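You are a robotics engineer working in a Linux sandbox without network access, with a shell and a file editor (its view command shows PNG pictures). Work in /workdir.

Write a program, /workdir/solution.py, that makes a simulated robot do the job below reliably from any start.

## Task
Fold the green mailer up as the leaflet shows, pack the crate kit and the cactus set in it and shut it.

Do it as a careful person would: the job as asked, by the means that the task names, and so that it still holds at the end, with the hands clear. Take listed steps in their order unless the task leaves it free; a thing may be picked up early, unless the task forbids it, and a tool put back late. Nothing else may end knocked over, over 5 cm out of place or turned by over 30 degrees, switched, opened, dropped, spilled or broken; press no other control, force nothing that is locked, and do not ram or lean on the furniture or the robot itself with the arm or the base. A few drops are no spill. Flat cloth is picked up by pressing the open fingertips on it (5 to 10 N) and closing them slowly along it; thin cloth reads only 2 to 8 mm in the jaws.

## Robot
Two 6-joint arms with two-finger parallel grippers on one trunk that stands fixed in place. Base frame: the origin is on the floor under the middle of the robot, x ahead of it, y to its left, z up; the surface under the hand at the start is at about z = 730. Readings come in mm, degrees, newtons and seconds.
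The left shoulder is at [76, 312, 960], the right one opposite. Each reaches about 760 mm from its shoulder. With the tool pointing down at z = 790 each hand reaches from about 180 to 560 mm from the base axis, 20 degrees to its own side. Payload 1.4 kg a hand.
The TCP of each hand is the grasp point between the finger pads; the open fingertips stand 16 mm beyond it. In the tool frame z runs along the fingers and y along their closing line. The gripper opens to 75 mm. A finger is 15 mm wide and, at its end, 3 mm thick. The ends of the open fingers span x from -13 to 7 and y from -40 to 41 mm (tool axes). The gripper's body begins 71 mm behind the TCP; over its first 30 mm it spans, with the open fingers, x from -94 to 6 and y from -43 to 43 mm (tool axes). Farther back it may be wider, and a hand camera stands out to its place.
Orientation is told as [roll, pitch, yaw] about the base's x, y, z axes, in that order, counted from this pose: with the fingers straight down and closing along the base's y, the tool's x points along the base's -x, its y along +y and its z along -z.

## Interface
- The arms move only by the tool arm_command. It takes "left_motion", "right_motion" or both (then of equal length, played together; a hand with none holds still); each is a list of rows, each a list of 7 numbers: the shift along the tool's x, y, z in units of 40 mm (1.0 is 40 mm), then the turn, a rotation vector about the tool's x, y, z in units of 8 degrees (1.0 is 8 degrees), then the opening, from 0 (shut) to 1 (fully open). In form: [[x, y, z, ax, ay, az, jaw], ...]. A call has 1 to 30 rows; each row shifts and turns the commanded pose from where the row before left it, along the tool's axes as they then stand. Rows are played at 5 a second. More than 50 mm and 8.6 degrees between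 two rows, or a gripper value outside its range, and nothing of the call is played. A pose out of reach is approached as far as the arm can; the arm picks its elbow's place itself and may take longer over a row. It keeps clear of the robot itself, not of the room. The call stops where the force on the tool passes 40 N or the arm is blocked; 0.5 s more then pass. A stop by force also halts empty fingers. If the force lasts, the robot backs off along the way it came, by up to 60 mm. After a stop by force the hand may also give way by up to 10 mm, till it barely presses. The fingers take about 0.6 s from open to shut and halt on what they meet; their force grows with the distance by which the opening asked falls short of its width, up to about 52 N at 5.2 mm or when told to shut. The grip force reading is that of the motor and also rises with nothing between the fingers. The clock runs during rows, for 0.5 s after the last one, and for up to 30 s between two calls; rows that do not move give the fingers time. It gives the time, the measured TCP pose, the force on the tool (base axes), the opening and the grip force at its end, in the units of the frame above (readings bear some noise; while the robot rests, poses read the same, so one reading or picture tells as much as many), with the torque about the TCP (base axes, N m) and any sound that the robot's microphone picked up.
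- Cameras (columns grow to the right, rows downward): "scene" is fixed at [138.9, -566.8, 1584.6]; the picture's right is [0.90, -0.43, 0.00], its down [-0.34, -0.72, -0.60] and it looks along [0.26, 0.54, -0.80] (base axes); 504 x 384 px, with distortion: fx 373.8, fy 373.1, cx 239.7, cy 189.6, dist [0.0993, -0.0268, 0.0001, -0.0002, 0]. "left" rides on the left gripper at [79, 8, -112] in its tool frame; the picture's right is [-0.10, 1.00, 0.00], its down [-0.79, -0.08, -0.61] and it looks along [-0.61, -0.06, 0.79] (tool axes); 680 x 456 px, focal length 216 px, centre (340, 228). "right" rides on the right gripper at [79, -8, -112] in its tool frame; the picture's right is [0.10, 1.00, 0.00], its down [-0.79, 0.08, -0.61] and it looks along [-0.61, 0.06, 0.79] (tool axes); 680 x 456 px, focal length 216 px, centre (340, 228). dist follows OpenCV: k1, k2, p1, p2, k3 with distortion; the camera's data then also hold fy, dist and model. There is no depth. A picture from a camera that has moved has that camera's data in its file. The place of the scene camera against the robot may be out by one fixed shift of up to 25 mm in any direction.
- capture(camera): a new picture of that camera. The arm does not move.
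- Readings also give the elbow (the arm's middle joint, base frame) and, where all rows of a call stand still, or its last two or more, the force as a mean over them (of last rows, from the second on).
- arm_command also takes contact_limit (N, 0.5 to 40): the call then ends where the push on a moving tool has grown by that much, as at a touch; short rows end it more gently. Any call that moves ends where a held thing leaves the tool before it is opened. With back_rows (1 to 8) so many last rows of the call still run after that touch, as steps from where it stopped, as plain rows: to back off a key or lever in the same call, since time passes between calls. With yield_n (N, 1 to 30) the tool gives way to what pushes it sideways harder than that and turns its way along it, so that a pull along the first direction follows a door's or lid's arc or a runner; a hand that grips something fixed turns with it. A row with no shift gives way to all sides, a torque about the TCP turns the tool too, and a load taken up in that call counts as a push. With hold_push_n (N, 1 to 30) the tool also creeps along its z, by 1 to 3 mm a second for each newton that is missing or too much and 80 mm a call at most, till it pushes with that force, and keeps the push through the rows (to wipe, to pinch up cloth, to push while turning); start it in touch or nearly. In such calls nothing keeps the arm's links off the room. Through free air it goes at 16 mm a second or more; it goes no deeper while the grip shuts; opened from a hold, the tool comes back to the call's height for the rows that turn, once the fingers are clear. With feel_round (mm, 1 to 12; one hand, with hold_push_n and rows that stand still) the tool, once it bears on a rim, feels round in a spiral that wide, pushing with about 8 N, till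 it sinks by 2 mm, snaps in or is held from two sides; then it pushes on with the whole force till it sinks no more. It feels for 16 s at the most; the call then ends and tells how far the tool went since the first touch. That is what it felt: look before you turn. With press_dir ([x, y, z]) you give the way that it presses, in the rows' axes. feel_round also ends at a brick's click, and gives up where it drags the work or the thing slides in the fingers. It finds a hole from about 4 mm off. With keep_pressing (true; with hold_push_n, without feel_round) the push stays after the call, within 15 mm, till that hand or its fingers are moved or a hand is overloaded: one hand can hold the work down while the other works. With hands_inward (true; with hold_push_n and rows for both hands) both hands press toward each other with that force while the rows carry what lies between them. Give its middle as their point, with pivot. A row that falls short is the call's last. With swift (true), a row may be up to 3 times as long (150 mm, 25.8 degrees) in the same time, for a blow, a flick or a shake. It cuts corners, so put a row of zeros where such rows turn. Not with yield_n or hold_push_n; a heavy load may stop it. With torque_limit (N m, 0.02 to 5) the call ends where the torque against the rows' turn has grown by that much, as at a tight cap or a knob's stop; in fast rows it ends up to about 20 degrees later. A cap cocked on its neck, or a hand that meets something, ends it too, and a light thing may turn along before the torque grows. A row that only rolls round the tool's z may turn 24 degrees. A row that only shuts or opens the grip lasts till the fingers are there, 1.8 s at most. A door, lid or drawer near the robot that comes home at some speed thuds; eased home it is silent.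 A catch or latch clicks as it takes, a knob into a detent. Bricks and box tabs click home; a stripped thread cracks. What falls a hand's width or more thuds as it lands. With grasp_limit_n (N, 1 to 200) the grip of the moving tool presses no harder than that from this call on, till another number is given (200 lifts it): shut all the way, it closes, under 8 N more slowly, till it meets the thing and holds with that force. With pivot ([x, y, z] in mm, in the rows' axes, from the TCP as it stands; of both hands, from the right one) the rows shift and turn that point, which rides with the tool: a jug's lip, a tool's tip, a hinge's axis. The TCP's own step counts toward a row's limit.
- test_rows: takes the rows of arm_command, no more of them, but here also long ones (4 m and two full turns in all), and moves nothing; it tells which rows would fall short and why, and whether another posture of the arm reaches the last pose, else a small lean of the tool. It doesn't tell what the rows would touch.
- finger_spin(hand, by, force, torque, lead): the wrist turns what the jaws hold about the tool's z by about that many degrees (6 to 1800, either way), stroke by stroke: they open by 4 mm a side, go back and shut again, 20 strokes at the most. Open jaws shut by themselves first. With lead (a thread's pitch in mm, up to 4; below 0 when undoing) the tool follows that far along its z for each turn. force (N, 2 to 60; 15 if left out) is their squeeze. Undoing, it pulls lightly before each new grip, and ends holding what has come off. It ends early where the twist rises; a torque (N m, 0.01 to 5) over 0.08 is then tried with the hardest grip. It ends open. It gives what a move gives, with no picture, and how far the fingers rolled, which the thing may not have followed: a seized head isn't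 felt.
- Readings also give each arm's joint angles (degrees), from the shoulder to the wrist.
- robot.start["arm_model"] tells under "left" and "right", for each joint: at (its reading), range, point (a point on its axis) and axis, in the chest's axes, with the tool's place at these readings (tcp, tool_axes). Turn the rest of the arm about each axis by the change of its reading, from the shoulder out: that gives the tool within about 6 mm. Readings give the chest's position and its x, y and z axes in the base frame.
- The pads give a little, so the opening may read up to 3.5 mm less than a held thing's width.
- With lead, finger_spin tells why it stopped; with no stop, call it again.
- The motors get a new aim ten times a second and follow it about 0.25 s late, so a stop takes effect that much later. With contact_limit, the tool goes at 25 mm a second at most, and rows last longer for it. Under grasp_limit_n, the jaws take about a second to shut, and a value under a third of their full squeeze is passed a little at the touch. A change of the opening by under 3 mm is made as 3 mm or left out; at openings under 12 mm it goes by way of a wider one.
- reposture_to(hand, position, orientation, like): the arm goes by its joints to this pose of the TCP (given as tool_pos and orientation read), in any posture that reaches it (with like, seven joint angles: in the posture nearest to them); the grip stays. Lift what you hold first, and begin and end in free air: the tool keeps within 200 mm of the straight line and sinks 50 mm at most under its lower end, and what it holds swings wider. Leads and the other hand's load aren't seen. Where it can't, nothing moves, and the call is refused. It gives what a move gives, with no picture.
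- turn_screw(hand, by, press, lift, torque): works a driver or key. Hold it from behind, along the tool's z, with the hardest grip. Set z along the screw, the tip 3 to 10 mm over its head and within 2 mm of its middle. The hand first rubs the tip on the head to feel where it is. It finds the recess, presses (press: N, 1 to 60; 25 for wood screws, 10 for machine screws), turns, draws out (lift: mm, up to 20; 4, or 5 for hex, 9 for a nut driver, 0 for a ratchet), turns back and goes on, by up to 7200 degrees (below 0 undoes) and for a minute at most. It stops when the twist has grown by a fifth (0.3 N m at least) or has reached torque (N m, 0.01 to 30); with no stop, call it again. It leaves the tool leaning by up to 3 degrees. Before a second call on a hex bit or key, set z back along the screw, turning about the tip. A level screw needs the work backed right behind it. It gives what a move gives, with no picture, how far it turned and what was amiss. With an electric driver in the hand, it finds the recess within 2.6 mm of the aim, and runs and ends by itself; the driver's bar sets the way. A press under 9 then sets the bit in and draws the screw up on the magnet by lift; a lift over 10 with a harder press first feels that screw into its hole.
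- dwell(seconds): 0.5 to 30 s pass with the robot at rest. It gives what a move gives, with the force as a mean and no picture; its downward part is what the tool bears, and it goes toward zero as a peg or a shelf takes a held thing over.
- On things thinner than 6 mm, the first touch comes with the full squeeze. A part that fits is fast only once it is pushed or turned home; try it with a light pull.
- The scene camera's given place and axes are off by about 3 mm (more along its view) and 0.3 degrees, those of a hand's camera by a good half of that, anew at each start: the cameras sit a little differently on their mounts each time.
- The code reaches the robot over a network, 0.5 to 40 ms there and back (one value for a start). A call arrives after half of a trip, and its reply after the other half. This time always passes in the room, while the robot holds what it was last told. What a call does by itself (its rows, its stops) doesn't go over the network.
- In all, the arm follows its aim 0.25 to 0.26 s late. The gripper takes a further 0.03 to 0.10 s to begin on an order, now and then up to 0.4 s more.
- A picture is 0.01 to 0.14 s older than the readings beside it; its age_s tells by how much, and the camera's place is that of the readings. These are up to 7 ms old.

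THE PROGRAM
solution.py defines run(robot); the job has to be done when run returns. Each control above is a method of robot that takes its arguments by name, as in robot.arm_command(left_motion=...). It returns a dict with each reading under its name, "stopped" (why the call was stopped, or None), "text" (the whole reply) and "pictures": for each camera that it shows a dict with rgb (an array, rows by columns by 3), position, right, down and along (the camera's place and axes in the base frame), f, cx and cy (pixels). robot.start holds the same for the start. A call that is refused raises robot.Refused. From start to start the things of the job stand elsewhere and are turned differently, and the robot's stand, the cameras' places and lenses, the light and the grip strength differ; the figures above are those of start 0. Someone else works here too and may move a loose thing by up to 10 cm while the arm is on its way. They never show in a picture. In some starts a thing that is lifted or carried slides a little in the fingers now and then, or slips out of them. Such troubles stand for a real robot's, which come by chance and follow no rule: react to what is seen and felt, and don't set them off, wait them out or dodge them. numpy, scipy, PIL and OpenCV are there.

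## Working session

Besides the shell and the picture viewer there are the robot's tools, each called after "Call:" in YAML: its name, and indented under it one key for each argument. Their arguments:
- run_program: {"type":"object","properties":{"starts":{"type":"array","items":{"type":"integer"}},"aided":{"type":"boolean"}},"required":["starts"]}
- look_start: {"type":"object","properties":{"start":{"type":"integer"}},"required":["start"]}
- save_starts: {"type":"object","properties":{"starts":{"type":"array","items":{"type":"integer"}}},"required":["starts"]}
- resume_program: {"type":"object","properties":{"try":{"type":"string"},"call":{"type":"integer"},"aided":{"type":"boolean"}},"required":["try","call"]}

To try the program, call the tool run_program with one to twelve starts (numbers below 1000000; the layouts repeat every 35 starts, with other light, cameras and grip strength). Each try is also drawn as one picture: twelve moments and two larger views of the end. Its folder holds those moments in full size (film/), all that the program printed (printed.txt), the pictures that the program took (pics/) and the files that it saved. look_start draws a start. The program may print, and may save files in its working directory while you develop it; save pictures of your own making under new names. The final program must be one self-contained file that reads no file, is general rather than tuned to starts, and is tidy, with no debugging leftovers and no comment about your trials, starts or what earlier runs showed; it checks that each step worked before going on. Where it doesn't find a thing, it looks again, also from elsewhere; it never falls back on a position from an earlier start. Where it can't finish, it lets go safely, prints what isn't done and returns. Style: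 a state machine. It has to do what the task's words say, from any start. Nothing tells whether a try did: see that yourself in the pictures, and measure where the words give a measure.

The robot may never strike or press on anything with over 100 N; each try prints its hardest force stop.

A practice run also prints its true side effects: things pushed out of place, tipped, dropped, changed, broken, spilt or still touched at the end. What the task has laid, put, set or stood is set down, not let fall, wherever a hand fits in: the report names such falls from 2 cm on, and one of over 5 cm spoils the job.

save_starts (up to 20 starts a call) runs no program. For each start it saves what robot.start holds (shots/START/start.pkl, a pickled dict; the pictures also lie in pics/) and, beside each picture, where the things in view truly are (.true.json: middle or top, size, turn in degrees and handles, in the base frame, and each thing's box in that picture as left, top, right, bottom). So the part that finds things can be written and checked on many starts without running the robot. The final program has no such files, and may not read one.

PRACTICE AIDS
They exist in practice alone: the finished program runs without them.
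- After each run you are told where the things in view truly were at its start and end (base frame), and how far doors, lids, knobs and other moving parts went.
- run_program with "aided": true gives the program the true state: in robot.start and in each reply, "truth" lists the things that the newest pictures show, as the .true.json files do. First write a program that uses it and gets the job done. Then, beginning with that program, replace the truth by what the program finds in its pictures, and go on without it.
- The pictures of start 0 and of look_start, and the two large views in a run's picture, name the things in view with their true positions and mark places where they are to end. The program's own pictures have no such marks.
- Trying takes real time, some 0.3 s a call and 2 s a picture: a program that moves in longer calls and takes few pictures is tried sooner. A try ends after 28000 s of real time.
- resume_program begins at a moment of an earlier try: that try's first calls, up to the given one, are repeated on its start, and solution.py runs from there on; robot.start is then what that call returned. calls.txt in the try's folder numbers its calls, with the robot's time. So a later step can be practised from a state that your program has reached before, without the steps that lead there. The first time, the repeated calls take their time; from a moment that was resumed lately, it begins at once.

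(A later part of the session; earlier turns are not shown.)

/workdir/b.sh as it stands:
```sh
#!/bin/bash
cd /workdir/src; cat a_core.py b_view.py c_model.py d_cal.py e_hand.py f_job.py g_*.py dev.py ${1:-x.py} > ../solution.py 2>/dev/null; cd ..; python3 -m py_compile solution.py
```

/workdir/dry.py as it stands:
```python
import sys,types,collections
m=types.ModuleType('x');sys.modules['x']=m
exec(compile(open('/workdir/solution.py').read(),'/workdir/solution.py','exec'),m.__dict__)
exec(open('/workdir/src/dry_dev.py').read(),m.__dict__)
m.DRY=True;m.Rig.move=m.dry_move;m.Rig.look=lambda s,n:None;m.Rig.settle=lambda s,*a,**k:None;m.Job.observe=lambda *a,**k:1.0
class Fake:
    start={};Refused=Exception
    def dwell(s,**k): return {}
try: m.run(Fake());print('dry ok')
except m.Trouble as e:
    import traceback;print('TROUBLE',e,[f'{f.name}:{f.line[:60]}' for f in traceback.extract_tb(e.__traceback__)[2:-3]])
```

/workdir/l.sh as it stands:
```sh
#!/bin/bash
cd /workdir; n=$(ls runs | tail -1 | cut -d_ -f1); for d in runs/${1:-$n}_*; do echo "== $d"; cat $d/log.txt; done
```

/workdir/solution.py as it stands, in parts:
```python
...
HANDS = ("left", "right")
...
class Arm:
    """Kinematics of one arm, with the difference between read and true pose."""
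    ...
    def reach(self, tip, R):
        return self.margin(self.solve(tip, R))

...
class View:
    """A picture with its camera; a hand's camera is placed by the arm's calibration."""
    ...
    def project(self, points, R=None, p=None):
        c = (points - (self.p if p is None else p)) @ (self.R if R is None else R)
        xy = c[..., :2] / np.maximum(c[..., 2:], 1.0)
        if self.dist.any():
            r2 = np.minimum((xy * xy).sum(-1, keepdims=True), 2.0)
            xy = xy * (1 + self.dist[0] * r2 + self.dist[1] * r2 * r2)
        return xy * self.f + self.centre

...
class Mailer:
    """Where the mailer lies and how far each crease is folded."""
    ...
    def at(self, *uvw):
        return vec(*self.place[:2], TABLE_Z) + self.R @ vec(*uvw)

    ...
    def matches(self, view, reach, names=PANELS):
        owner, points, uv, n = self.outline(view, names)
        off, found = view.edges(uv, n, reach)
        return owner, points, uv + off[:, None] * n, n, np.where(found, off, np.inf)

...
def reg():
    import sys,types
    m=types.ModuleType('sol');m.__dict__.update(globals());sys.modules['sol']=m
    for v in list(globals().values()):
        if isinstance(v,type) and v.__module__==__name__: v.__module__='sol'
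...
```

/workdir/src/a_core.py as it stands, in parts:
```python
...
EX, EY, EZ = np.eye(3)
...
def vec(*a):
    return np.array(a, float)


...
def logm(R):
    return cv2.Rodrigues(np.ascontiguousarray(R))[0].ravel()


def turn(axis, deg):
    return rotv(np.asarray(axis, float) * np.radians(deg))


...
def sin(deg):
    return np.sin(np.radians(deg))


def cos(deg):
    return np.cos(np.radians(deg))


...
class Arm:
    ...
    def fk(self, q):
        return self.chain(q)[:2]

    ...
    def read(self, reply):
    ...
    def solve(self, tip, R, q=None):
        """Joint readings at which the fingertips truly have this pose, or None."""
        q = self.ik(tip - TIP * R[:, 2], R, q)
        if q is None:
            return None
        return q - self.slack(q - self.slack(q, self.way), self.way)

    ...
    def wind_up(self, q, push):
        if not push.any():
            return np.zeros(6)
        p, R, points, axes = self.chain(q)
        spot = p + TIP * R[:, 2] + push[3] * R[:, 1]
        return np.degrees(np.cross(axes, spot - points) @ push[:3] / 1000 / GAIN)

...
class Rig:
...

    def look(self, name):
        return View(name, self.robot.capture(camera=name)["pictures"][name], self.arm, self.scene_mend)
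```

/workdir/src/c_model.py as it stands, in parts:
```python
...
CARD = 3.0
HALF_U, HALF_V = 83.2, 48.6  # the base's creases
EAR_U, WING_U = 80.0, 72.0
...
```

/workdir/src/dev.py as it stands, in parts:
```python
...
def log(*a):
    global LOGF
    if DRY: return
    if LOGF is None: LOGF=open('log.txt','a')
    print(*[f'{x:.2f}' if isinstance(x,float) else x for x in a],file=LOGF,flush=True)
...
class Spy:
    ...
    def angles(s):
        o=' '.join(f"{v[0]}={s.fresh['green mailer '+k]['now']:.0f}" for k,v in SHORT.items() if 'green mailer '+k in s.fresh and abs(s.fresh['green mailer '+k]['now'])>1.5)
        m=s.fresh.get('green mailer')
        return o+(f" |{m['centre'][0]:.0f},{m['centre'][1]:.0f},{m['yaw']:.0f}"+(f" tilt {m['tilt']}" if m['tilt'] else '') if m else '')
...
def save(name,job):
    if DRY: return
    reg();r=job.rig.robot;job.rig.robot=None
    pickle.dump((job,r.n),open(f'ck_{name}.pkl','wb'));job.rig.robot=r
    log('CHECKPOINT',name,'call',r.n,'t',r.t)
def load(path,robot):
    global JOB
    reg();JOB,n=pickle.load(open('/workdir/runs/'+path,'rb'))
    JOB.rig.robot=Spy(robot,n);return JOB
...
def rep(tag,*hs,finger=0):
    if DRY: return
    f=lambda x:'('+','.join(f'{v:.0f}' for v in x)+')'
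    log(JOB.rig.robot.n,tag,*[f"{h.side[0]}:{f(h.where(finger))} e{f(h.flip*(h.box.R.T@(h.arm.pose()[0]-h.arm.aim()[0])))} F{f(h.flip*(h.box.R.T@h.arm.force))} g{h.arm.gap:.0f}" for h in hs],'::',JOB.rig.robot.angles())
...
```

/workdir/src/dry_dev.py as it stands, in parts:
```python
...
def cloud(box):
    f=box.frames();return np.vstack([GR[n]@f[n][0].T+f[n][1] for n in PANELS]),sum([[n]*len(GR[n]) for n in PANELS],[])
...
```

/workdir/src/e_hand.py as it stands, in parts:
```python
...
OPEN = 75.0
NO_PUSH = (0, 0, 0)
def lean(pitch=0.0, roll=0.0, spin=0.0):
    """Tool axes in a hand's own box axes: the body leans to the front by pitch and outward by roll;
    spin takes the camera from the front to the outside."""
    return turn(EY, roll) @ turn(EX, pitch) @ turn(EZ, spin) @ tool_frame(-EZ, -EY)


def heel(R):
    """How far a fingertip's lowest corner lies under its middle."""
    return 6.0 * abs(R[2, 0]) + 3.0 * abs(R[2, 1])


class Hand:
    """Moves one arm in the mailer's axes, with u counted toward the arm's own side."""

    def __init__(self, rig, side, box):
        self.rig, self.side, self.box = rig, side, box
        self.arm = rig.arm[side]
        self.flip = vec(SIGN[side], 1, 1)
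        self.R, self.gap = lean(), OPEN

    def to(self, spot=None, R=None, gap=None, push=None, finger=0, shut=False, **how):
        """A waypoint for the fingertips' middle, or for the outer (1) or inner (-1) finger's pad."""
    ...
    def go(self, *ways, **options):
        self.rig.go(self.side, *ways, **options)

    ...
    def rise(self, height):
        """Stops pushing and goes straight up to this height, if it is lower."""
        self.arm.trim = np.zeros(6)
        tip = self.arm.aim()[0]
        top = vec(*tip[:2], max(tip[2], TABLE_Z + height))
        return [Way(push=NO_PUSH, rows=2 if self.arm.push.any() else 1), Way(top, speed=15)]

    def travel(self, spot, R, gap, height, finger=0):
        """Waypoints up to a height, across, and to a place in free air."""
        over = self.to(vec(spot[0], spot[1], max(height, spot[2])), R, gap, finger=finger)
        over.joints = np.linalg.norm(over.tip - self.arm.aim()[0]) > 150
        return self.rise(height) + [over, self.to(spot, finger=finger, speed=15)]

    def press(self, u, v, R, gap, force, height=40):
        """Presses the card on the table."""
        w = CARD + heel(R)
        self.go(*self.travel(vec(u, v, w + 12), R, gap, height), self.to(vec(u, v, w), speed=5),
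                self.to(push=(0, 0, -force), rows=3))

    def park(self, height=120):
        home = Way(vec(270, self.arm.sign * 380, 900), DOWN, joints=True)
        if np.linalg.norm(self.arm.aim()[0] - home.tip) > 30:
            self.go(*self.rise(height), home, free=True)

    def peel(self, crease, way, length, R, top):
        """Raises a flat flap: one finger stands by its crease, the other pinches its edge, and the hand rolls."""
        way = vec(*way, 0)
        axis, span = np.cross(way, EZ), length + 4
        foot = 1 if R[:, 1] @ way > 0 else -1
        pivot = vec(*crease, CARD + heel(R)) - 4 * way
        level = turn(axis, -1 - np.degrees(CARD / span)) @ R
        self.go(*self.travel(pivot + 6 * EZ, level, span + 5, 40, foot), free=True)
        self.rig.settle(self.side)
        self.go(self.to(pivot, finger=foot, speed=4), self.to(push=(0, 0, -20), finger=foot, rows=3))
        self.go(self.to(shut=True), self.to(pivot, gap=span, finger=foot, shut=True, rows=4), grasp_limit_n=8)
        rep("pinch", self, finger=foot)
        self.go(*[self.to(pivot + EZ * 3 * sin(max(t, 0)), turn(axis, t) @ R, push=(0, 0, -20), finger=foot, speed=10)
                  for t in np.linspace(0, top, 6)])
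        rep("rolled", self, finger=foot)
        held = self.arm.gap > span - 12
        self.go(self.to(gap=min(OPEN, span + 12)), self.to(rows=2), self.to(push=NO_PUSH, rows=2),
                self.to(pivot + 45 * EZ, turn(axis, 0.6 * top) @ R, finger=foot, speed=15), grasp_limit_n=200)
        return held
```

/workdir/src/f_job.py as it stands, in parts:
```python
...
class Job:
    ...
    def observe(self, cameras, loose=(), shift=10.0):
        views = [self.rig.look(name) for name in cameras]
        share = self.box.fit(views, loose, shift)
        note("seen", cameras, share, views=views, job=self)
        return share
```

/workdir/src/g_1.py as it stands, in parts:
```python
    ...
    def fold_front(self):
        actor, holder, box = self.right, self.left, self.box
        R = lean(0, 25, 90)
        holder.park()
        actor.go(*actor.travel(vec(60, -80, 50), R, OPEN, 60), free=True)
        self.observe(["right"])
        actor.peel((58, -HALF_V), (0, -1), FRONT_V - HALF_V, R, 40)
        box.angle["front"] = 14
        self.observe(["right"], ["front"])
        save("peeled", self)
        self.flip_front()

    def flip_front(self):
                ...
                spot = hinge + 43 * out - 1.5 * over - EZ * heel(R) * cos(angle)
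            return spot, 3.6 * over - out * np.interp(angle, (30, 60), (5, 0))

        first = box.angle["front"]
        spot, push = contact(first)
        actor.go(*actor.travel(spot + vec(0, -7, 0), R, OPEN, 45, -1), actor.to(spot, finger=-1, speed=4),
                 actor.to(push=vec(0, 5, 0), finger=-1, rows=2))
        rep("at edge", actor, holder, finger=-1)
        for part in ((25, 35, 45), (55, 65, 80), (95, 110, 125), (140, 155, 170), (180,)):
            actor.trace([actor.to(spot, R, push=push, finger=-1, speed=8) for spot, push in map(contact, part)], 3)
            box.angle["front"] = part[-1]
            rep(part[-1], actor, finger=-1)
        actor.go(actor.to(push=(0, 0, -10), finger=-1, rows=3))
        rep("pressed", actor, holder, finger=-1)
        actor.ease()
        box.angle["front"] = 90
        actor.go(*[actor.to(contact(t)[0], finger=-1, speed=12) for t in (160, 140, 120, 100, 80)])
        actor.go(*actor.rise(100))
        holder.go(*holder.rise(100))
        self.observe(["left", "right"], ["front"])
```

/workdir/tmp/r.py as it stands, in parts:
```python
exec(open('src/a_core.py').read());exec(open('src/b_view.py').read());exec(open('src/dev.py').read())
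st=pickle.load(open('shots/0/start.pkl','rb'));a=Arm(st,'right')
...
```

Call:
resume_program:
  try: "024_start0"
  call: 42
  aided: true

```text
start 0: the program ran to its end; ended at 154 s after 39 calls; force stops 0; side effects: none; picture: runs/028_start0/film.png
truly, at the start (base frame, mm): green mailer middle [398.0, 28.0, 731.0], turned -102.0 degrees; crate kit middle [585.0, 206.0, 738.0], turned -118.0 degrees; green mailer inside top [402.0, 27.0, 733.0], turned -102.0 degrees; cactus set middle [526.0, -179.0, 738.0], turned -158.0 degrees; stair tread middle [271.0, -570.0, 772.0], turned -180.0 degrees; stair tread middle [368.0, -570.0, 772.0], turned -180.0 degrees; newel post middle [470.0, -542.0, 769.0], turned 180.0 degrees; glazed roof panel middle [118.0, -560.0, 738.0], turned 180.0 degrees; stair tread middle [271.0, -662.0, 772.0], turned -180.0 degrees; stair tread middle [368.0, -662.0, 772.0], turned -180.0 degrees; pole sleeve middle [520.0, -542.0, 763.0], turned 180.0 degrees; green mailer left inner wall middle [434.0, 200.0, 731.0], turned to -0.0 degrees (shut 90.0, open 0.0); tiled stair base middle [520.0, -675.0, 839.0], turned 180.0 degrees; green mailer right inner wall middle [363.0, -145.0, 731.0], turned to -0.0 degrees (shut 90.0, open 0.0); green mailer left wall top middle [428.0, 169.0, 731.0], turned to -0.0 degrees (shut 90.0, open 0.0); green mailer right wall top middle [369.0, -114.0, 731.0], turned to -0.0 degrees (shut 90.0, open 0.0)
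truly, at the end (base frame, mm): green mailer middle [387.0, 0.0, 732.0], turned -95.0 degrees; crate kit middle [585.0, 206.0, 738.0], turned -118.0 degrees; green mailer inside top [391.0, 0.0, 733.0], turned -95.0 degrees; cactus set middle [526.0, -179.0, 738.0], turned -158.0 degrees; green mailer right front ear middle [315.0, -91.0, 758.0], turned to -38.5 degrees (shut 90.0, open 0.0); green mailer front wall middle [336.0, 4.0, 760.0], turned to 86.2 degrees (shut 90.0, open 0.0); green mailer left outer wall middle [396.0, 112.0, 732.0], turned to 0.0 degrees (shut 90.0, open 0.0); green mailer left front ear middle [331.0, 101.0, 758.0], turned to -38.5 degrees (shut 90.0, open 0.0); green mailer right outer wall middle [377.0, -112.0, 732.0], turned to 0.2 degrees (shut 90.0, open 0.0); green mailer left back ear middle [471.0, 94.0, 732.0], turned to 0.3 degrees (shut 90.0, open 0.0); green mailer back wall middle [464.0, -7.0, 731.0], turned to 0.0 degrees (shut 90.0, open 0.0); green mailer left wall top middle [399.0, 144.0, 732.0], turned to 0.1 degrees (shut 90.0, open 0.0); green mailer right wall top middle [375.0, -144.0, 732.0], turned to -0.1 degrees (shut 90.0, open 0.0); green mailer right back ear middle [454.0, -107.0, 732.0], turned to 0.1 degrees (shut 90.0, open 0.0); green mailer left inner wall middle [401.0, 176.0, 732.0], turned to 0.0 degrees (shut 90.0, open 0.0); green mailer right inner wall middle [372.0, -176.0, 732.0], turned to 0.1 degrees (shut 90.0, open 0.0)
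truly, parts that move: green mailer left inner wall turns from 90 (shut) to 0 (open) degrees: -0 at the start, -0 to -0 on the way, 0 at the end; green mailer right inner wall turns from 90 (shut) to 0 (open) degrees: -0 at the start, -0 to 0.1 on the way, 0.1 at the end; green mailer left wall top turns from 90 (shut) to 0 (open) degrees: -0 at the start, -0 to 0.1 on the way, 0.1 at the end; green mailer right wall top turns from 90 (shut) to 0 (open) degrees: -0 at the start, -0.1 to 0.2 on the way, -0.1 at the end; green mailer left front ear turns from 90 (shut) to 0 (open) degrees: 0 at the start, -78.8 to 0 on the way, -38.5 at the end; green mailer left outer wall turns from 90 (shut) to 0 (open) degrees: 0 at the start, 0 to 0.3 on the way, 0 at the end; green mailer back wall turns from 90 (shut) to 0 (open) degrees: 0 at the start, -0.6 to 0 on the way, 0 at the end; green mailer front wall turns from 90 (shut) to 0 (open) degrees: 0.1 at the start, 0.1 to 161.6 on the way, 86.2 at the end
```

```bash
cd /workdir; ./l.sh
```

```text
== runs/028_start0
46 moved 1.00 [ 375.1   13.7 -100.1]  ::  |378,6,-102
50 moved 0.85 [392.2   3.6 -90.4]  ::  |395,0,-93
55 moved 1.00 [374.3   4.8 -91.3]  ::  |378,-2,-93
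CHECKPOINT placed call 55 t 102.80
58 seen ['right'] 0.82 [376.5   8.2 -90.9]  ::  |378,-2,-93
64 pinch r:(63,-56,2) e(4,-8,-2) F(1,-4,23) g56 ::  |374,-2,-93
65 rolled r:(60,-50,2) e(2,-2,-8) F(-1,-3,17) g55 :: F=42 |374,-2,-93
67 seen ['right'] 0.58 [385.5  11.5 -92.6]  :: F=16 |387,0,-95
CHECKPOINT peeled call 67 t 129.00
69 at edge r:(60,-102,3) e(0,1,-0) F(1,-7,2) g74 l:(25,23,-1) e(-1,-3,-6) F(1,2,21) g73 :: F=16 |386,0,-95
70 45 r:(60,-89,27) e(0,-2,-1) F(1,-5,-3) g74 :: F=43 |387,0,-95
71 80 r:(61,-54,44) e(1,3,2) F(1,-5,1) g74 :: F=84 |387,0,-95
72 125 r:(61,-27,39) e(1,-3,-1) F(2,-5,2) g74 :: F=121 |387,0,-95
73 170 r:(61,-16,27) e(1,-10,12) F(4,-5,14) g74 :: F=142 Lfe=-14 Rfe=-14 |387,0,-95
74 180 r:(60,-15,24) e(0,-10,16) F(6,-6,22) g74 :: F=147 Lfe=-26 Rfe=-26 |387,0,-95
75 pressed r:(60,-11,14) e(0,-6,7) F(6,-5,30) g74 l:(25,23,-2) e(-0,-3,-6) F(0,1,23) g73 :: F=162 Lfe=-79 Rfe=-79 |387,0,-95
81 seen ['left', 'right'] 0.71 [385.7   9.9 -93. ] Lfe=0/-38 Rfe=0/-38 :: F=86 Lfe=-38 Rfe=-38 |387,0,-95
CHECKPOINT front call 81 t 154.20
```

```bash
cd /workdir
cat > src/x.py <<'E'
@guard
def run(robot):
    j=load('028_start0/ck_peeled.pkl',robot);actor,holder,box=j.right,j.left,j.box;spy=j.rig.robot
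    R = lean(8, 28, 90)
    holder.press(60, 24, lean(3), OPEN, 24);j.rig.look('scene')
    def contact(angle):
        out, over = vec(0, -cos(angle), sin(angle)), vec(0, sin(angle), cos(angle))
        hinge = vec(60, -HALF_V, CARD / 2)
        if angle < 80:
            spot = hinge + 57.5 * out - 15 * EZ + vec(0, 2, 0)
            spot[2] = max(spot[2], heel(R) + 0.5)
        else:
            spot = hinge + 43 * out - 1.5 * over - EZ * heel(R) * cos(angle)
        return spot, 3.6 * over - out * np.interp(angle, (30, 60), (5, 0))
    spot, push = contact(16)
    actor.go(*actor.travel(spot + vec(0, -7, 0), R, OPEN, 45, -1), actor.to(spot, finger=-1, speed=4),actor.to(push=vec(0, 5, 0), finger=-1, rows=2))
    W=lambda ts:[actor.to(spot, R, push=push, finger=-1, speed=8) for spot, push in map(contact, ts)]
    actor.go(*W((25,35,45,55,65,80)))
    A=lambda:round(spy.fresh['green mailer front wall']['now'],1)
    for top,hold in((130,0),(130,0),(130,0),(130,3),(130,25),(142,0),(142,25),(160,0),(160,25)):
        actor.go(*W(np.linspace(90,top,4)))
        a=A()
        if hold: spy.dwell(seconds=hold)
        b=A();e=spy.angles()
        actor.go(*[actor.to(contact(t)[0],push=NO_PUSH,finger=-1,speed=12) for t in np.linspace(top,80,4)],actor.to(vec(60,-90,40),finger=-1))
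        c=A();spy.dwell(seconds=5);log(top,hold,a,b,e,'->',c,A(),spy.angles())
    spy.dwell(seconds=30);log(A())
E
./b.sh
```

```text
(no output)
```

Call:
resume_program:
  try: "028_start0"
  call: 67
  aided: true

```text
start 0: the program ran to its end; ended at 347 s after 36 calls; force stops 0; side effects: mailer is still touched; mailer left side is still touched; picture: runs/029_start0/film.png
truly, at the start (base frame, mm): green mailer middle [398.0, 28.0, 731.0], turned -102.0 degrees; crate kit middle [585.0, 206.0, 738.0], turned -118.0 degrees; green mailer inside top [402.0, 27.0, 733.0], turned -102.0 degrees; cactus set middle [526.0, -179.0, 738.0], turned -158.0 degrees; stair tread middle [271.0, -570.0, 772.0], turned -180.0 degrees; stair tread middle [368.0, -570.0, 772.0], turned -180.0 degrees; newel post middle [470.0, -542.0, 769.0], turned 180.0 degrees; glazed roof panel middle [118.0, -560.0, 738.0], turned 180.0 degrees; stair tread middle [271.0, -662.0, 772.0], turned -180.0 degrees; stair tread middle [368.0, -662.0, 772.0], turned -180.0 degrees; pole sleeve middle [520.0, -542.0, 763.0], turned 180.0 degrees; green mailer left inner wall middle [434.0, 200.0, 731.0], turned to -0.0 degrees (shut 90.0, open 0.0); tiled stair base middle [520.0, -675.0, 839.0], turned 180.0 degrees; green mailer right inner wall middle [363.0, -145.0, 731.0], turned to -0.0 degrees (shut 90.0, open 0.0); green mailer left wall top middle [428.0, 169.0, 731.0], turned to -0.0 degrees (shut 90.0, open 0.0); green mailer right wall top middle [369.0, -114.0, 731.0], turned to -0.0 degrees (shut 90.0, open 0.0)
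truly, at the end (base frame, mm): green mailer middle [387.0, 0.0, 731.0], turned -94.0 degrees; crate kit middle [585.0, 206.0, 738.0], turned -118.0 degrees; green mailer inside top [391.0, -1.0, 733.0], turned -94.0 degrees; cactus set middle [526.0, -179.0, 738.0], turned -158.0 degrees; green mailer right front ear middle [326.0, -97.0, 759.0], turned to -8.2 degrees (shut 90.0, open 0.0); green mailer left outer wall middle [396.0, 112.0, 731.0], turned to 0.0 degrees (shut 90.0, open 0.0); green mailer left back ear middle [471.0, 94.0, 732.0], turned to 0.2 degrees (shut 90.0, open 0.0); green mailer front wall middle [336.0, 4.0, 760.0], turned to 85.6 degrees (shut 90.0, open 0.0); green mailer back wall middle [464.0, -6.0, 731.0], turned to 0.0 degrees (shut 90.0, open 0.0); green mailer left front ear middle [341.0, 104.0, 759.0], turned to -8.2 degrees (shut 90.0, open 0.0); green mailer left wall top middle [398.0, 144.0, 731.0], turned to 0.1 degrees (shut 90.0, open 0.0); green mailer right outer wall middle [378.0, -113.0, 732.0], turned to 0.0 degrees (shut 90.0, open 0.0); green mailer right wall top middle [376.0, -145.0, 732.0], turned to -0.1 degrees (shut 90.0, open 0.0); green mailer left inner wall middle [401.0, 175.0, 732.0], turned to 0.0 degrees (shut 90.0, open 0.0); green mailer right inner wall middle [373.0, -176.0, 732.0], turned to 0.0 degrees (shut 90.0, open 0.0); green mailer left lid wing middle [547.0, 80.0, 732.0], turned to 0.2 degrees (shut 90.0, open 0.0)
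truly, parts that move: green mailer left inner wall turns from 90 (shut) to 0 (open) degrees: -0 at the start, -0 to -0 on the way, 0 at the end; green mailer right inner wall turns from 90 (shut) to 0 (open) degrees: -0 at the start, -0 to 0.1 on the way, 0 at the end; green mailer left wall top turns from 90 (shut) to 0 (open) degrees: -0 at the start, -0 to 0.1 on the way, 0.1 at the end; green mailer right wall top turns from 90 (shut) to 0 (open) degrees: -0 at the start, -0.1 to 0.2 on the way, -0.1 at the end; green mailer left front ear turns from 90 (shut) to 0 (open) degrees: 0 at the start, -20.3 to 0 on the way, -8.2 at the end; green mailer left outer wall turns from 90 (shut) to 0 (open) degrees: 0 at the start, 0 to 0.3 on the way, 0 at the end; green mailer back wall turns from 90 (shut) to 0 (open) degrees: 0 at the start, -0.6 to 0 on the way, 0 at the end; green mailer front wall turns from 90 (shut) to 0 (open) degrees: 0.1 at the start, 0.1 to 143.6 on the way, 85.6 at the end
```

```bash
cd /workdir; ./l.sh
```

```text
== runs/029_start0
130 0 127.10 127.10 F=127 |387,0,-95 -> 63.70 63.70 F=64 |387,0,-95
130 0 129.10 129.10 F=129 |387,0,-95 -> 67.40 67.40 F=67 |387,0,-95
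130 0 130.10 130.10 F=130 |387,0,-95 -> 69.90 69.90 F=70 |387,0,-95
130 3 129.00 129.10 F=129 |387,0,-95 -> 74.60 74.60 F=75 |387,0,-95
130 25 131.00 132.20 F=132 |387,0,-95 -> 78.40 78.40 F=78 |387,0,-95
142 0 136.60 136.60 F=137 Lfe=-3 Rfe=-3 |387,0,-95 -> 79.30 79.30 F=79 |387,0,-95
142 25 137.50 138.20 F=138 Lfe=-7 Rfe=-7 |387,0,-95 -> 82.30 82.20 F=82 |387,0,-95
160 0 140.40 140.40 F=140 Lfe=-10 Rfe=-10 |387,0,-95 -> 82.60 82.60 F=83 |387,0,-95
160 25 141.50 143.60 F=144 Lfe=-20 Rfe=-20 |387,0,-94 -> 85.60 85.60 F=86 Lfe=-8 Rfe=-8 |387,0,-94
85.60
```

```bash
cd /workdir
python3 - <<'E'
p='src/e_hand.py';s=open(p).read()
s=s.replace('''        held = self.arm.gap > span - 12
''','''        held = self.arm.gap > span - 12
        self.rig.wait(4)
''')
open(p,'w').write(s)
p='src/a_core.py';s=open(p).read()
s=s.replace('''    def look(self, name):''','''    def wait(self, seconds):
        reply = self.robot.dwell(seconds=seconds)
        for arm in self.arm.values():
            arm.read(reply)

    def look(self, name):''')
open(p,'w').write(s)
p='src/g_1.py';s=open(p).read()
a=s.index("        for part in ((25, 35, 45)");b=s.index("        actor.go(*actor.rise(100))")
s=s[:a]+'''        actor.go(*[actor.to(spot, R, push=push, finger=-1, speed=8)
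                   for spot, push in map(contact, (25, 35, 45, 55, 65, 80, 95, 110, 125, 140, 150, 163))])
        self.rig.wait(15)
        rep("held", actor, holder, finger=-1)
        box.angle["front"] = 85
        actor.go(*[actor.to(contact(t)[0], push=NO_PUSH, finger=-1, speed=12) for t in (140, 120, 100, 80)],
                 actor.to(vec(60, -75, 60), finger=-1))
'''+s[b:]
s+='''
    def fold_back(self):
        actor, holder, box = self.right, self.left, self.box
        holder.park()
        R = lean(30)
        actor.go(*actor.travel(vec(97, 150, 70), R, OPEN, 110), free=True)
        self.observe(["right"])
        actor.peel((WING_U, 163), (1, 0), 49.2, R, 38)
        box.angle["right wing"] = 18
        actor.go(*actor.travel(vec(110, 140, 80), R, OPEN, 80), free=True)
        self.observe(["right"], ["right wing"])
        save("wing", self)
        self.flip_back()

    def flip_back(self):
        actor, holder, box = self.right, self.left, self.box

        def contact(angle, u=58):
            out, over = vec(0, cos(angle), sin(angle)), vec(0, -sin(angle), cos(angle))
            r = np.interp(angle, (0, 60, 140), (108, 100, 82))
            R = turn(EZ, np.interp(angle, (0, 70), (-28, -5))) @ lean(0, 54)
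            return vec(u, HALF_V, CARD / 2) + r * out - np.interp(angle, (0, 90), (4, 8)) * over, R, 190 / r * over

        def sweep(angles, load=1.0):
            for angle in angles:
                spot, R, push = contact(angle)
                actor.go(actor.to(spot, R, push=push * load, speed=8))
                box.angle["back"] = angle
                rep(angle, actor)

        holder.press(25, -12, lean(10, 20, 90), 0, 18, height=90)
        spot, R, _ = contact(0)
        w = heel(R) + 0.5
        actor.go(*actor.travel(vec(130, 160, w + 10), R, 0, 40), actor.to(vec(128, 160, w), speed=5),
                 actor.to(vec(88, 160, w), push=(-1, 0, -1), speed=6))
        rep("under", actor)
        actor.go(actor.to(vec(86, 158, 20), push=(-1, 0, 2), speed=6))
        rep("lift", actor)
        sweep((15, 30, 50, 75, 100))
        self.rig.wait(3)
        sweep((75, 45), 0)
        box.angle["back"] = 55
        holder.press(178, 0, lean(0, 30, 90), 70, 22, height=90)
        sweep((70, 95, 120, 140, 158))
        self.rig.wait(15)
        rep("held", actor, holder)
        sweep((130, 100, 70), 0)
        box.angle["back"] = 85
        actor.go(actor.to(contact(70, 170)[0], speed=15))
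        holder.go(*holder.rise(100))
        self.observe(["left", "right", "scene"], ["front", "back", "lid", "right wing"])
'''
open(p,'w').write(s)
E
sed -i 's/m.Rig.look=/m.Rig.wait=m.Rig.look=/' dry.py
cat > src/x.py <<'E'
@guard
def run(robot):
    j=load('028_start0/ck_peeled.pkl',robot)
    j.rig.look('scene');j.flip_front();save('front',j)
    j.fold_back();save('back',j)
E
./b.sh; python3 dry.py
```

```text
TROUBLE the right hand cannot reach [544. -85. 754.] ["run:j.fold_back();save('back',j)", 'fold_back:actor.peel((WING_U, 163), (1, 0), 49.2, R, 38)', 'peel:self.go(*[self.to(pivot + EZ * 3 * sin(max(t, 0)), turn(axis', 'go:self.rig.go(self.side, *ways, **options)']
```

```bash
cd /workdir; cat > tmp/lib.py <<'E'
import sys,types,glob
exec(open('/workdir/solution.py').read().split('@guard')[0])
exec(open('/workdir/src/dry_dev.py').read())
class Fake:
    start={};Refused=Exception
def start(n):
    st=pickle.load(open(f'/workdir/shots/{n}/start.pkl','rb'));arms={s:Arm(st,s) for s in HANDS};tr={}
    for f in glob.glob(f'/workdir/shots/{n}/**/*.true.json',recursive=True):
        d=json.load(open(f));d=d['things'] if isinstance(d,dict) else d
        tr.update({t['name']:t for t in d})
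    return st,arms,{k:View(k,p,arms) for k,p in st['pictures'].items()},tr
def ob(path):
    reg();vs,place,angle,t=pickle.load(open(glob.glob('/workdir/runs/'+path)[0],'rb'));out=[]
    for d in vs:
        v=View.__new__(View);v.__dict__.update(d);f=v.rgb.astype(np.float32)
        v.green=cv2.GaussianBlur((f[...,1]-f[...,0])/(f.sum(-1)+20),(0,0),0.7);v.mix=f[...,1]-.85*f[...,0];out.append(v)
    return out,Mailer(place,angle),t
def draw(v,m=None,reach=3,sc=1):
    im=(255*(v.rgb[...,::-1]/255.)**.7).astype(np.uint8);im[v.free<.5,0]=160
    im=cv2.resize(im,None,fx=sc,fy=sc)
    if m is not None:
        o,P,t,n,off=m.matches(v,reach)
        for p,e in zip(v.project(P),off): cv2.circle(im,tuple(int(round(x)) for x in (p+.5)*sc-.5),1,(0,255,255) if abs(e)<1.5 else (0,0,255),-1)
    return im if v.name=='scene' else im[::-1,::-1].copy()
def mont(ims,c,name='a',size=None):
    h,w=size or ims[0].shape[:2];ims=[cv2.resize(i,(w,h),interpolation=cv2.INTER_AREA) for i in ims]
    while len(ims)%c: ims.append(ims[0]*0)
    cv2.imwrite(f'/workdir/tmp/{name}.png',np.vstack([np.hstack(ims[k:k+c]) for k in range(0,len(ims),c)]))
E
cat > tmp/t2.py <<'E'
exec(open('/workdir/tmp/lib.py').read())
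j=load('028_start0/ck_peeled.pkl',Fake());h=j.right
def mx(place,R,piv,way,span):
    j.box.place=vec(*place);way=vec(*way,0);ax=np.cross(way,EZ);foot=1 if R[:,1]@way>0 else -1
    for t in range(-4,70,2):
        w=h.to(vec(*piv,5),turn(ax,t)@R,span,finger=foot)
        if h.arm.reach(w.tip,w.R)<3: return t
    return 70
for x in (320,350,380,410,440):
    print(x,'wing',[[mx((x,y,yaw),lean(p),(68,163),(1,0),53) for p in(25,35,42)] for y,yaw in((0,-90),(-60,-90),(0,-105))],'front',[[mx((x,y,yaw),lean(0,r,90),(58,-45),(0,-1),61) for r in(25,35)] for y,yaw in((0,-90),(-60,-90),(0,-105))])
rows=[]
for n in range(35):
    st,arms,vs,tr=start(n);m=tr['green mailer'];b=Mailer((*m['centre'][:2],m['yaw']));P=cloud(b)[0]
    rows.append([*b.at(0,60,0)[:2],m['yaw'],P[:,0].min(),P[:,0].max()])
print(np.array(sorted(rows)).round().astype(int).T)
E
python3 tmp/t2.py
```

```text
320 wing [[48, 60, 70], [60, 70, 70], [44, 52, 58]] front [[58, 64], [58, 62], [70, 70]]
350 wing [[42, 56, 70], [58, 70, 70], [40, 50, 58]] front [[54, 60], [54, 58], [68, 70]]
380 wing [[34, 50, 66], [50, 70, 70], [36, 46, 54]] front [[50, 54], [50, 52], [62, 70]]
410 wing [[24, 42, 58], [40, 64, 70], [28, 40, 48]] front [[44, 50], [44, 48], [58, 66]]
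440 wing [[12, 32, 48], [28, 52, 70], [20, 32, 42]] front [[40, 44], [40, 44], [52, 60]]
[[ 344  357  358  378  396  399  399  405  410  415  424  437  449  451  451  457  459  464  467  469  475  482  484  487  497  499  500  500  501  502  503  504  509  531  543]
 [   1 -120  -21   58 -116   25  -12  -90  -39 -110   82  -18   -5  -47 -118   16   74  -84  -17   26   87   14 -139   28    1   20   82 -103  -60   95 -105  -15  -52   78  -82]
 [-122  134  -99 -118  -97  -64  -77 -106 -125 -121  -61   68 -104  -84 -110 -102 -117 -120 -105  -76 -109 -101  -90  -83 -115  -99 -106  -58  -71  -95  -96  -61  -84  -75  -99]
 [ 154  181  184  189  223  211  221  224  215  225  234  242  271  279  267  280  271  274  287  290  292  306  320  314  310  325  319  309  317  332  331  314  337  351  369]
 [ 533  568  554  570  591  592  596  602  596  605  616  623  646  645  648  653  652  655  664  666  671  678  674  681  692  695  697  689  697  696  697  696  703  728  739]]
```

```bash
cd /workdir; sed -i 's/R = lean(30)$/R = lean(37)/' src/g_1.py; ./b.sh; python3 dry.py
```

```text
  tight ['right wing/R12 3'] ['fold_back:self.flip_back()', 'flip_back:actor.go(*actor.travel(vec(130, 160, w +']
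  tight ['right wing/R14 -4'] ['flip_back:sweep((15, 30, 50, 75, 100))', 'sweep:actor.go(actor.to(spot, R, push=push * l']
  tight ['right wing/R19 -5'] ['flip_back:sweep((15, 30, 50, 75, 100))', 'sweep:actor.go(actor.to(spot, R, push=push * l']
  tight ['right wing/R22 -6'] ['flip_back:sweep((15, 30, 50, 75, 100))', 'sweep:actor.go(actor.to(spot, R, push=push * l']
  tight ['tuck/arm32 -14'] ['flip_back:sweep((75, 45), 0)', 'sweep:actor.go(actor.to(spot, R, push=push * l']
  tight ['right wing/R21 1'] ['flip_back:sweep((75, 45), 0)', 'sweep:actor.go(actor.to(spot, R, push=push * l']
  tight ['right wing/R21 -4'] ['flip_back:holder.press(178, 0, lean(0, 30, 90), 70', 'press:self.go(*self.travel(vec(u, v, w + 12), ']
  tight ['right wing/R24 -6'] ['flip_back:sweep((70, 95, 120, 140, 158))', 'sweep:actor.go(actor.to(spot, R, push=push * l']
  tight ['right wing/R24 -6'] ['flip_back:sweep((70, 95, 120, 140, 158))', 'sweep:actor.go(actor.to(spot, R, push=push * l']
  tight ['right wing/R24 -6'] ['flip_back:sweep((70, 95, 120, 140, 158))', 'sweep:actor.go(actor.to(spot, R, push=push * l']
  tight ['right wing/R18 -5'] ['flip_back:sweep((70, 95, 120, 140, 158))', 'sweep:actor.go(actor.to(spot, R, push=push * l']
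  tight ['right wing/R12 -4'] ['flip_back:sweep((70, 95, 120, 140, 158))', 'sweep:actor.go(actor.to(spot, R, push=push * l']
dry ok
```

```bash
cd /workdir; sed -i 's/holder.press(25, -12, lean(10, 20, 90)/holder.press(35, -10, lean(18, 25, 90)/; s/sweep((15, 30, 50, 75, 100))/sweep((15, 30, 50, 75, 95))/' src/g_1.py; ./b.sh; python3 dry.py | grep -v "right wing/R"
```

```text
dry ok
```

Call:
resume_program:
  try: "028_start0"
  call: 67
  aided: true

```text
start 0: the program ran to its end; ended at 179 s after 18 calls; force stops 0; side effects: mailer lid is still touched; picture: runs/030_start0/film.png
truly, at the start (base frame, mm): green mailer middle [398.0, 28.0, 731.0], turned -102.0 degrees; crate kit middle [585.0, 206.0, 738.0], turned -118.0 degrees; green mailer inside top [402.0, 27.0, 733.0], turned -102.0 degrees; cactus set middle [526.0, -179.0, 738.0], turned -158.0 degrees; stair tread middle [271.0, -570.0, 772.0], turned -180.0 degrees; stair tread middle [368.0, -570.0, 772.0], turned -180.0 degrees; newel post middle [470.0, -542.0, 769.0], turned 180.0 degrees; glazed roof panel middle [118.0, -560.0, 738.0], turned 180.0 degrees; stair tread middle [271.0, -662.0, 772.0], turned -180.0 degrees; stair tread middle [368.0, -662.0, 772.0], turned -180.0 degrees; pole sleeve middle [520.0, -542.0, 763.0], turned 180.0 degrees; green mailer left inner wall middle [434.0, 200.0, 731.0], turned to -0.0 degrees (shut 90.0, open 0.0); tiled stair base middle [520.0, -675.0, 839.0], turned 180.0 degrees; green mailer right inner wall middle [363.0, -145.0, 731.0], turned to -0.0 degrees (shut 90.0, open 0.0); green mailer left wall top middle [428.0, 169.0, 731.0], turned to -0.0 degrees (shut 90.0, open 0.0); green mailer right wall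 top middle [369.0, -114.0, 731.0], turned to -0.0 degrees (shut 90.0, open 0.0)
truly, at the end (base frame, mm): green mailer middle [387.0, 0.0, 731.0], turned -95.0 degrees; crate kit middle [585.0, 206.0, 738.0], turned -118.0 degrees; green mailer inside top [391.0, 0.0, 733.0], turned -95.0 degrees; cactus set middle [526.0, -179.0, 738.0], turned -158.0 degrees; green mailer right lid wing middle [532.0, -105.0, 732.0], turned to 0.0 degrees (shut 90.0, open 0.0); green mailer right back ear middle [455.0, -107.0, 731.0], turned to 0.0 degrees (shut 90.0, open 0.0); green mailer lid middle [540.0, -12.0, 731.0], turned to -0.0 degrees (shut 90.0, open 0.0); green mailer tuck flap middle [612.0, -18.0, 732.0], turned to 0.0 degrees (shut 90.0, open 0.0); green mailer back wall middle [464.0, -6.0, 731.0], turned to 0.0 degrees (shut 90.0, open 0.0); green mailer right outer wall middle [378.0, -112.0, 731.0], turned to 0.0 degrees (shut 90.0, open 0.0); green mailer right wall top middle [375.0, -144.0, 732.0], turned to -0.1 degrees (shut 90.0, open 0.0); green mailer right inner wall middle [373.0, -176.0, 732.0], turned to 0.1 degrees (shut 90.0, open 0.0); green mailer left lid wing middle [547.0, 80.0, 732.0], turned to 0.3 degrees (shut 90.0, open 0.0); green mailer right front ear middle [325.0, -96.0, 759.0], turned to -8.1 degrees (shut 90.0, open 0.0); green mailer left back ear middle [471.0, 95.0, 732.0], turned to 0.3 degrees (shut 90.0, open 0.0); green mailer front wall middle [336.0, 4.0, 760.0], turned to 85.4 degrees (shut 90.0, open 0.0)
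truly, parts that move: green mailer left inner wall turns from 90 (shut) to 0 (open) degrees: -0 at the start, -0 to -0 on the way, 0 at the end; green mailer right inner wall turns from 90 (shut) to 0 (open) degrees: -0 at the start, -0 to 0.1 on the way, 0.1 at the end; green mailer left wall top turns from 90 (shut) to 0 (open) degrees: -0 at the start, -0 to 0.1 on the way, 0.1 at the end; green mailer right wall top turns from 90 (shut) to 0 (open) degrees: -0 at the start, -0.1 to -0 on the way, -0.1 at the end; green mailer right front ear turns from 90 (shut) to 0 (open) degrees: 0 at the start, -20.3 to 0 on the way, -8.1 at the end; green mailer front wall turns from 90 (shut) to 0 (open) degrees: 15.7 at the start, 15.7 to 143.6 on the way, 85.4 at the end; green mailer right outer wall turns from 90 (shut) to 0 (open) degrees: -0 at the start, -0 to 0.2 on the way, 0 at the end; green mailer right back ear turns from 90 (shut) to 0 (open) degrees: 0 at the start, 0 to 0 on the way, 0 at the end
```

```bash
cd /workdir; ./l.sh
```

```text
== runs/030_start0
70 at edge r:(60,-102,3) e(1,1,-0) F(2,-7,1) g74 l:(24,23,-1) e(-1,-3,-6) F(1,1,22) g73 :: F=16 |386,0,-95
72 held r:(62,-15,27) e(2,-7,8) F(2,-4,10) g74 l:(24,23,-1) e(-1,-3,-6) F(0,2,23) g73 :: F=144 Lfe=-20 Rfe=-20 |387,0,-95
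77 seen ['left', 'right'] 0.85 [385.5   9.8 -93. ] Lfe=0/-8 Rfe=0/-8 :: F=86 Lfe=-8 Rfe=-8 |387,0,-95
CHECKPOINT front call 77 t 165.00
80 seen ['right'] 0.70 [383.5   7.6 -92.9] Lfe=0/-8 Rfe=0/-8 :: F=86 Rfe=-8 |387,0,-95
   # 85 ['stops so far: 1', 'stopped in row 5 (right hand): the arm was blocked (hand on something outside); the commanded pose is now the measured one']
EXC Trouble('a move was cut short: stopped in row 5 (right hand): the arm was blocked (hand on something outside); the commanded pose is now the measured one') ["run:j.fold_back();save('back',j)", 'fold_back:actor.peel((WING_U, 163), (1, 0), 49.2, R, 38)', 'peel:self.go(self.to(pivot, finger=foot, speed=4), self']
```

```bash
cd /workdir; cat > tmp/t2.py <<'E'
exec(open('/workdir/tmp/lib.py').read())
j=load('030_start0/ck_front.pkl',Fake());h=j.right;a=h.arm
for spot,R,push in(((58,-45,3),lean(0,25,90),(0,0,-20)),((68,163,3),lean(37),(0,0,-20)),((68,163,3),lean(37),(0,0,-13)),((68,163,3),lean(37),(0,3,-13)),((68,163,3),turn(vec(0,-1,0),38)@lean(37),(0,3,-13))):
    w=h.to(vec(*spot),R,55,push=vec(*push),finger=-1);q=a.solve(w.tip,w.R);d=a.wind_up(q,w.push);p0,R0=a.fk(q);p1,R1=a.fk(q+d)
    print(d,p1-p0,np.linalg.norm(p1-p0).round(),np.degrees(np.linalg.norm(logm(R0.T@R1))).round())
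E
python3 tmp/t2.py
```

```text
[ 0.   4.9  2.6  1.1  5.4 -1.5] [-27.1 -38.2 -39.1] 61.0 10.0
[ 0.   7.3  4.4 12.6 -1.2 -1.8] [-107.6  -48.8  -80.9] 143.0 25.0
[ 0.   4.8  2.9  8.2 -0.8 -1.2] [-68.1 -30.9 -58.1] 95.0 16.0
[-0.5  4.3  2.1  4.6  0.7 -0.7] [-44.6 -28.6 -49.4] 72.0 11.0
[-0.5  4.3  1.8 -2.4 -6.8  1.5] [-20.   -0.4 -56.2] 60.0 7.0
```

```bash
cd /workdir
python3 - <<'E'
p='src/e_hand.py';s=open(p).read()
s=s.replace('''class Hand:''','''def bear(R, force):
    """A push on the table that leans a little the way the fingers point, which the wrist bears more stiffly."""
    return force * vec(0.4 * R[0, 2], 0.4 * R[1, 2], -1)


class Hand:''')
s=s.replace("self.to(push=(0, 0, -force), rows=3))","self.to(push=bear(R, force), rows=3))")
s=s.replace("def peel(self, crease, way, length, R, top):","def peel(self, crease, way, length, R, top, pinch):")
s=s.replace("push=(0, 0, -20)","push=push").replace("grasp_limit_n=8","grasp_limit_n=pinch")
s=s.replace("        level = turn(","        push = bear(R, 2.5 * pinch)\n        level = turn(")
open(p,'w').write(s)
p='src/g_1.py';s=open(p).read()
s=s.replace("HALF_V, R, 40)","HALF_V, R, 42, 8)").replace("49.2, R, 38)","49.2, R, 38, 5)")
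open(p,'w').write(s)
E
cat > src/x.py <<'E'
@guard
def run(robot):
    j=load('030_start0/ck_front.pkl',robot)
    j.fold_back();save('back',j)
E
./b.sh; python3 dry.py | grep -v "right wing/R"
```

```text
dry ok
```

Call:
resume_program:
  try: "030_start0"
  call: 77
  aided: true

```text
start 0: the program ran to its end; ended at 261 s after 38 calls; force stops 0; side effects: none; picture: runs/031_start0/film.png
truly, at the start (base frame, mm): green mailer middle [398.0, 28.0, 731.0], turned -102.0 degrees; crate kit middle [585.0, 206.0, 738.0], turned -118.0 degrees; green mailer inside top [402.0, 27.0, 733.0], turned -102.0 degrees; cactus set middle [526.0, -179.0, 738.0], turned -158.0 degrees; stair tread middle [271.0, -570.0, 772.0], turned -180.0 degrees; stair tread middle [368.0, -570.0, 772.0], turned -180.0 degrees; newel post middle [470.0, -542.0, 769.0], turned 180.0 degrees; glazed roof panel middle [118.0, -560.0, 738.0], turned 180.0 degrees; stair tread middle [271.0, -662.0, 772.0], turned -180.0 degrees; stair tread middle [368.0, -662.0, 772.0], turned -180.0 degrees; pole sleeve middle [520.0, -542.0, 763.0], turned 180.0 degrees; green mailer left inner wall middle [434.0, 200.0, 731.0], turned to -0.0 degrees (shut 90.0, open 0.0); tiled stair base middle [520.0, -675.0, 839.0], turned 180.0 degrees; green mailer right inner wall middle [363.0, -145.0, 731.0], turned to -0.0 degrees (shut 90.0, open 0.0); green mailer left wall top middle [428.0, 169.0, 731.0], turned to -0.0 degrees (shut 90.0, open 0.0); green mailer right wall top middle [369.0, -114.0, 731.0], turned to -0.0 degrees (shut 90.0, open 0.0)
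truly, at the end (base frame, mm): green mailer middle [388.0, -2.0, 732.0], turned -95.0 degrees; crate kit middle [585.0, 206.0, 738.0], turned -118.0 degrees; green mailer inside top [392.0, -2.0, 733.0], turned -95.0 degrees; cactus set middle [477.0, -181.0, 738.0], turned -158.0 degrees; green mailer left inner wall middle [403.0, 174.0, 732.0], turned to 0.2 degrees (shut 90.0, open 0.0); green mailer left wall top middle [401.0, 142.0, 732.0], turned to -0.2 degrees (shut 90.0, open 0.0); green mailer left front ear middle [341.0, 103.0, 758.0], turned to -8.1 degrees (shut 90.0, open 0.0); green mailer left outer wall middle [398.0, 110.0, 732.0], turned to -0.1 degrees (shut 90.0, open 0.0); green mailer right back ear middle [456.0, -109.0, 732.0], turned to 0.2 degrees (shut 90.0, open 0.0); green mailer right inner wall middle [374.0, -178.0, 732.0], turned to 0.0 degrees (shut 90.0, open 0.0); green mailer right wall top middle [376.0, -146.0, 732.0], turned to -0.1 degrees (shut 90.0, open 0.0); green mailer right outer wall middle [379.0, -114.0, 732.0], turned to 0.0 degrees (shut 90.0, open 0.0); green mailer right lid wing middle [534.0, -107.0, 732.0], turned to 2.6 degrees (shut 90.0, open 0.0); green mailer left back ear middle [473.0, 92.0, 732.0], turned to 0.3 degrees (shut 90.0, open 0.0); green mailer right front ear middle [325.0, -98.0, 758.0], turned to -8.1 degrees (shut 90.0, open 0.0); green mailer front wall middle [336.0, 3.0, 760.0], turned to 81.0 degrees (shut 90.0, open 0.0)
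truly, parts that move: green mailer left inner wall turns from 90 (shut) to 0 (open) degrees: -0 at the start, -0 to 0.2 on the way, 0.2 at the end; green mailer right inner wall turns from 90 (shut) to 0 (open) degrees: -0 at the start, -0 to 0.1 on the way, 0 at the end; green mailer left wall top turns from 90 (shut) to 0 (open) degrees: -0 at the start, -0.2 to 0.1 on the way, -0.2 at the end; green mailer right wall top turns from 90 (shut) to 0 (open) degrees: -0 at the start, -0.1 to -0 on the way, -0.1 at the end; green mailer right front ear turns from 90 (shut) to 0 (open) degrees: 0 at the start, -20.3 to 0 on the way, -8.1 at the end; green mailer front wall turns from 90 (shut) to 0 (open) degrees: 15.7 at the start, 15.7 to 143.6 on the way, 81 at the end; green mailer right outer wall turns from 90 (shut) to 0 (open) degrees: -0 at the start, -0 to 0.2 on the way, 0 at the end; green mailer right back ear turns from 90 (shut) to 0 (open) degrees: 0 at the start, 0 to 0.2 on the way, 0.2 at the end
```

```bash
cd /workdir; ./l.sh
```

```text
== runs/031_start0
80 seen ['right'] 0.59 [383.3   7.8 -92.8] Lfe=0/-8 Rfe=0/-8 :: F=86 Rfe=-8 |387,0,-95
84 pinch r:(85,163,2) e(9,-1,-3) F(1,-3,13) g41 :: F=85 Rfe=-8 |388,-2,-95
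85 rolled r:(79,163,3) e(-2,-0,-16) F(3,-3,9) g20 :: F=85 Rfe=-8 |388,-2,-96
89 seen ['right'] 0.70 [384.6   4.7 -93.1] Lfe=0/-8 Rfe=0/-8 :: F=85 Rfe=-8 Rw=3 |388,-2,-95
CHECKPOINT wing call 89 t 195.40
91 under r:(88,160,3) e(-2,-0,1) F(1,-3,2) g0 :: F=81 Lfe=-8 Rfe=-8 Rw=3 |388,-2,-95
92 lift r:(80,159,29) e(-6,-1,8) F(-0,0,-2) g0 :: F=81 Lfe=-8 Rfe=-8 Rw=3 |388,-2,-95
93 15 r:(54,156,34) e(-5,4,11) F(1,-2,1) g0 :: F=81 Lfe=-8 Rfe=-8 Rw=3 |388,-2,-95
94 30 r:(52,142,56) e(-4,2,7) F(-1,2,-2) g0 :: F=81 Lfe=-8 Rfe=-8 Rw=3 |388,-2,-95
95 50 r:(55,115,77) e(-3,-4,2) F(0,-1,-1) g0 :: F=81 Lfe=-8 Rfe=-8 Rw=3 |388,-2,-95
96 75 r:(59,71,92) e(-1,-11,-1) F(0,1,-1) g0 :: F=81 Lfe=-8 Rfe=-8 Rw=3 |388,-2,-95
97 95 r:(57,34,90) e(-1,-14,-4) F(0,1,-1) g0 :: F=81 Lfe=-8 Rfe=-8 |388,-2,-95
99 75 r:(55,80,96) e(-1,1,4) F(-0,-3,1) g0 :: F=81 Lfe=-8 Rfe=-8 Rw=3 |388,-2,-95
100 45 r:(56,127,73) e(-2,3,3) F(0,-2,0) g0 :: F=81 Lfe=-8 Rfe=-8 Rw=3 |388,-2,-95
102 70 r:(59,81,89) e(-1,-11,-2) F(-1,3,-2) g0 :: Lfe=-8 Rfe=-8 Rw=3 |388,-2,-95
103 95 r:(58,35,91) e(1,-13,-4) F(0,2,-1) g0 :: F=81 Lfe=-8 Rfe=-8 |388,-2,-95
104 120 r:(60,-3,74) e(2,-15,-6) F(1,4,-3) g0 :: F=81 Lfe=-8 Rfe=-8 |388,-2,-95
105 140 r:(62,-22,52) e(4,-13,-9) F(-0,-0,1) g0 :: F=81 Lfe=-8 Rfe=-8 |388,-2,-95
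106 158 r:(64,-34,28) e(6,-10,-11) F(1,-0,2) g0 :: F=81 Lfe=-8 Rfe=-8 |388,-2,-95
107 held r:(63,-35,28) e(5,-11,-12) F(-0,-0,1) g0 l:(175,-3,2) e(-1,-3,-4) F(2,2,20) g70 :: F=81 Lfe=-8 Rfe=-8 |388,-2,-95
108 130 r:(57,2,71) e(-0,2,1) F(-0,-1,-2) g0 :: F=81 Lfe=-8 Rfe=-8 |388,-2,-95
109 100 r:(57,42,95) e(-1,2,2) F(1,-2,1) g0 :: F=81 Lfe=-8 Rfe=-8 |388,-2,-95
110 70 r:(58,90,92) e(-0,1,2) F(-0,-2,1) g0 :: Lfe=-8 Rfe=-8 Rw=3 |388,-2,-95
115 seen ['left', 'right', 'scene'] 0.49 [387.    7.7 -93. ] B=89/-0 lid=9/-0 Lfe=0/-8 Rfe=0/-8 Rw=-1/3 :: F=81 Lfe=-8 Rfe=-8 Rw=3 |388,-2,-95
CHECKPOINT back call 115 t 260.80
```

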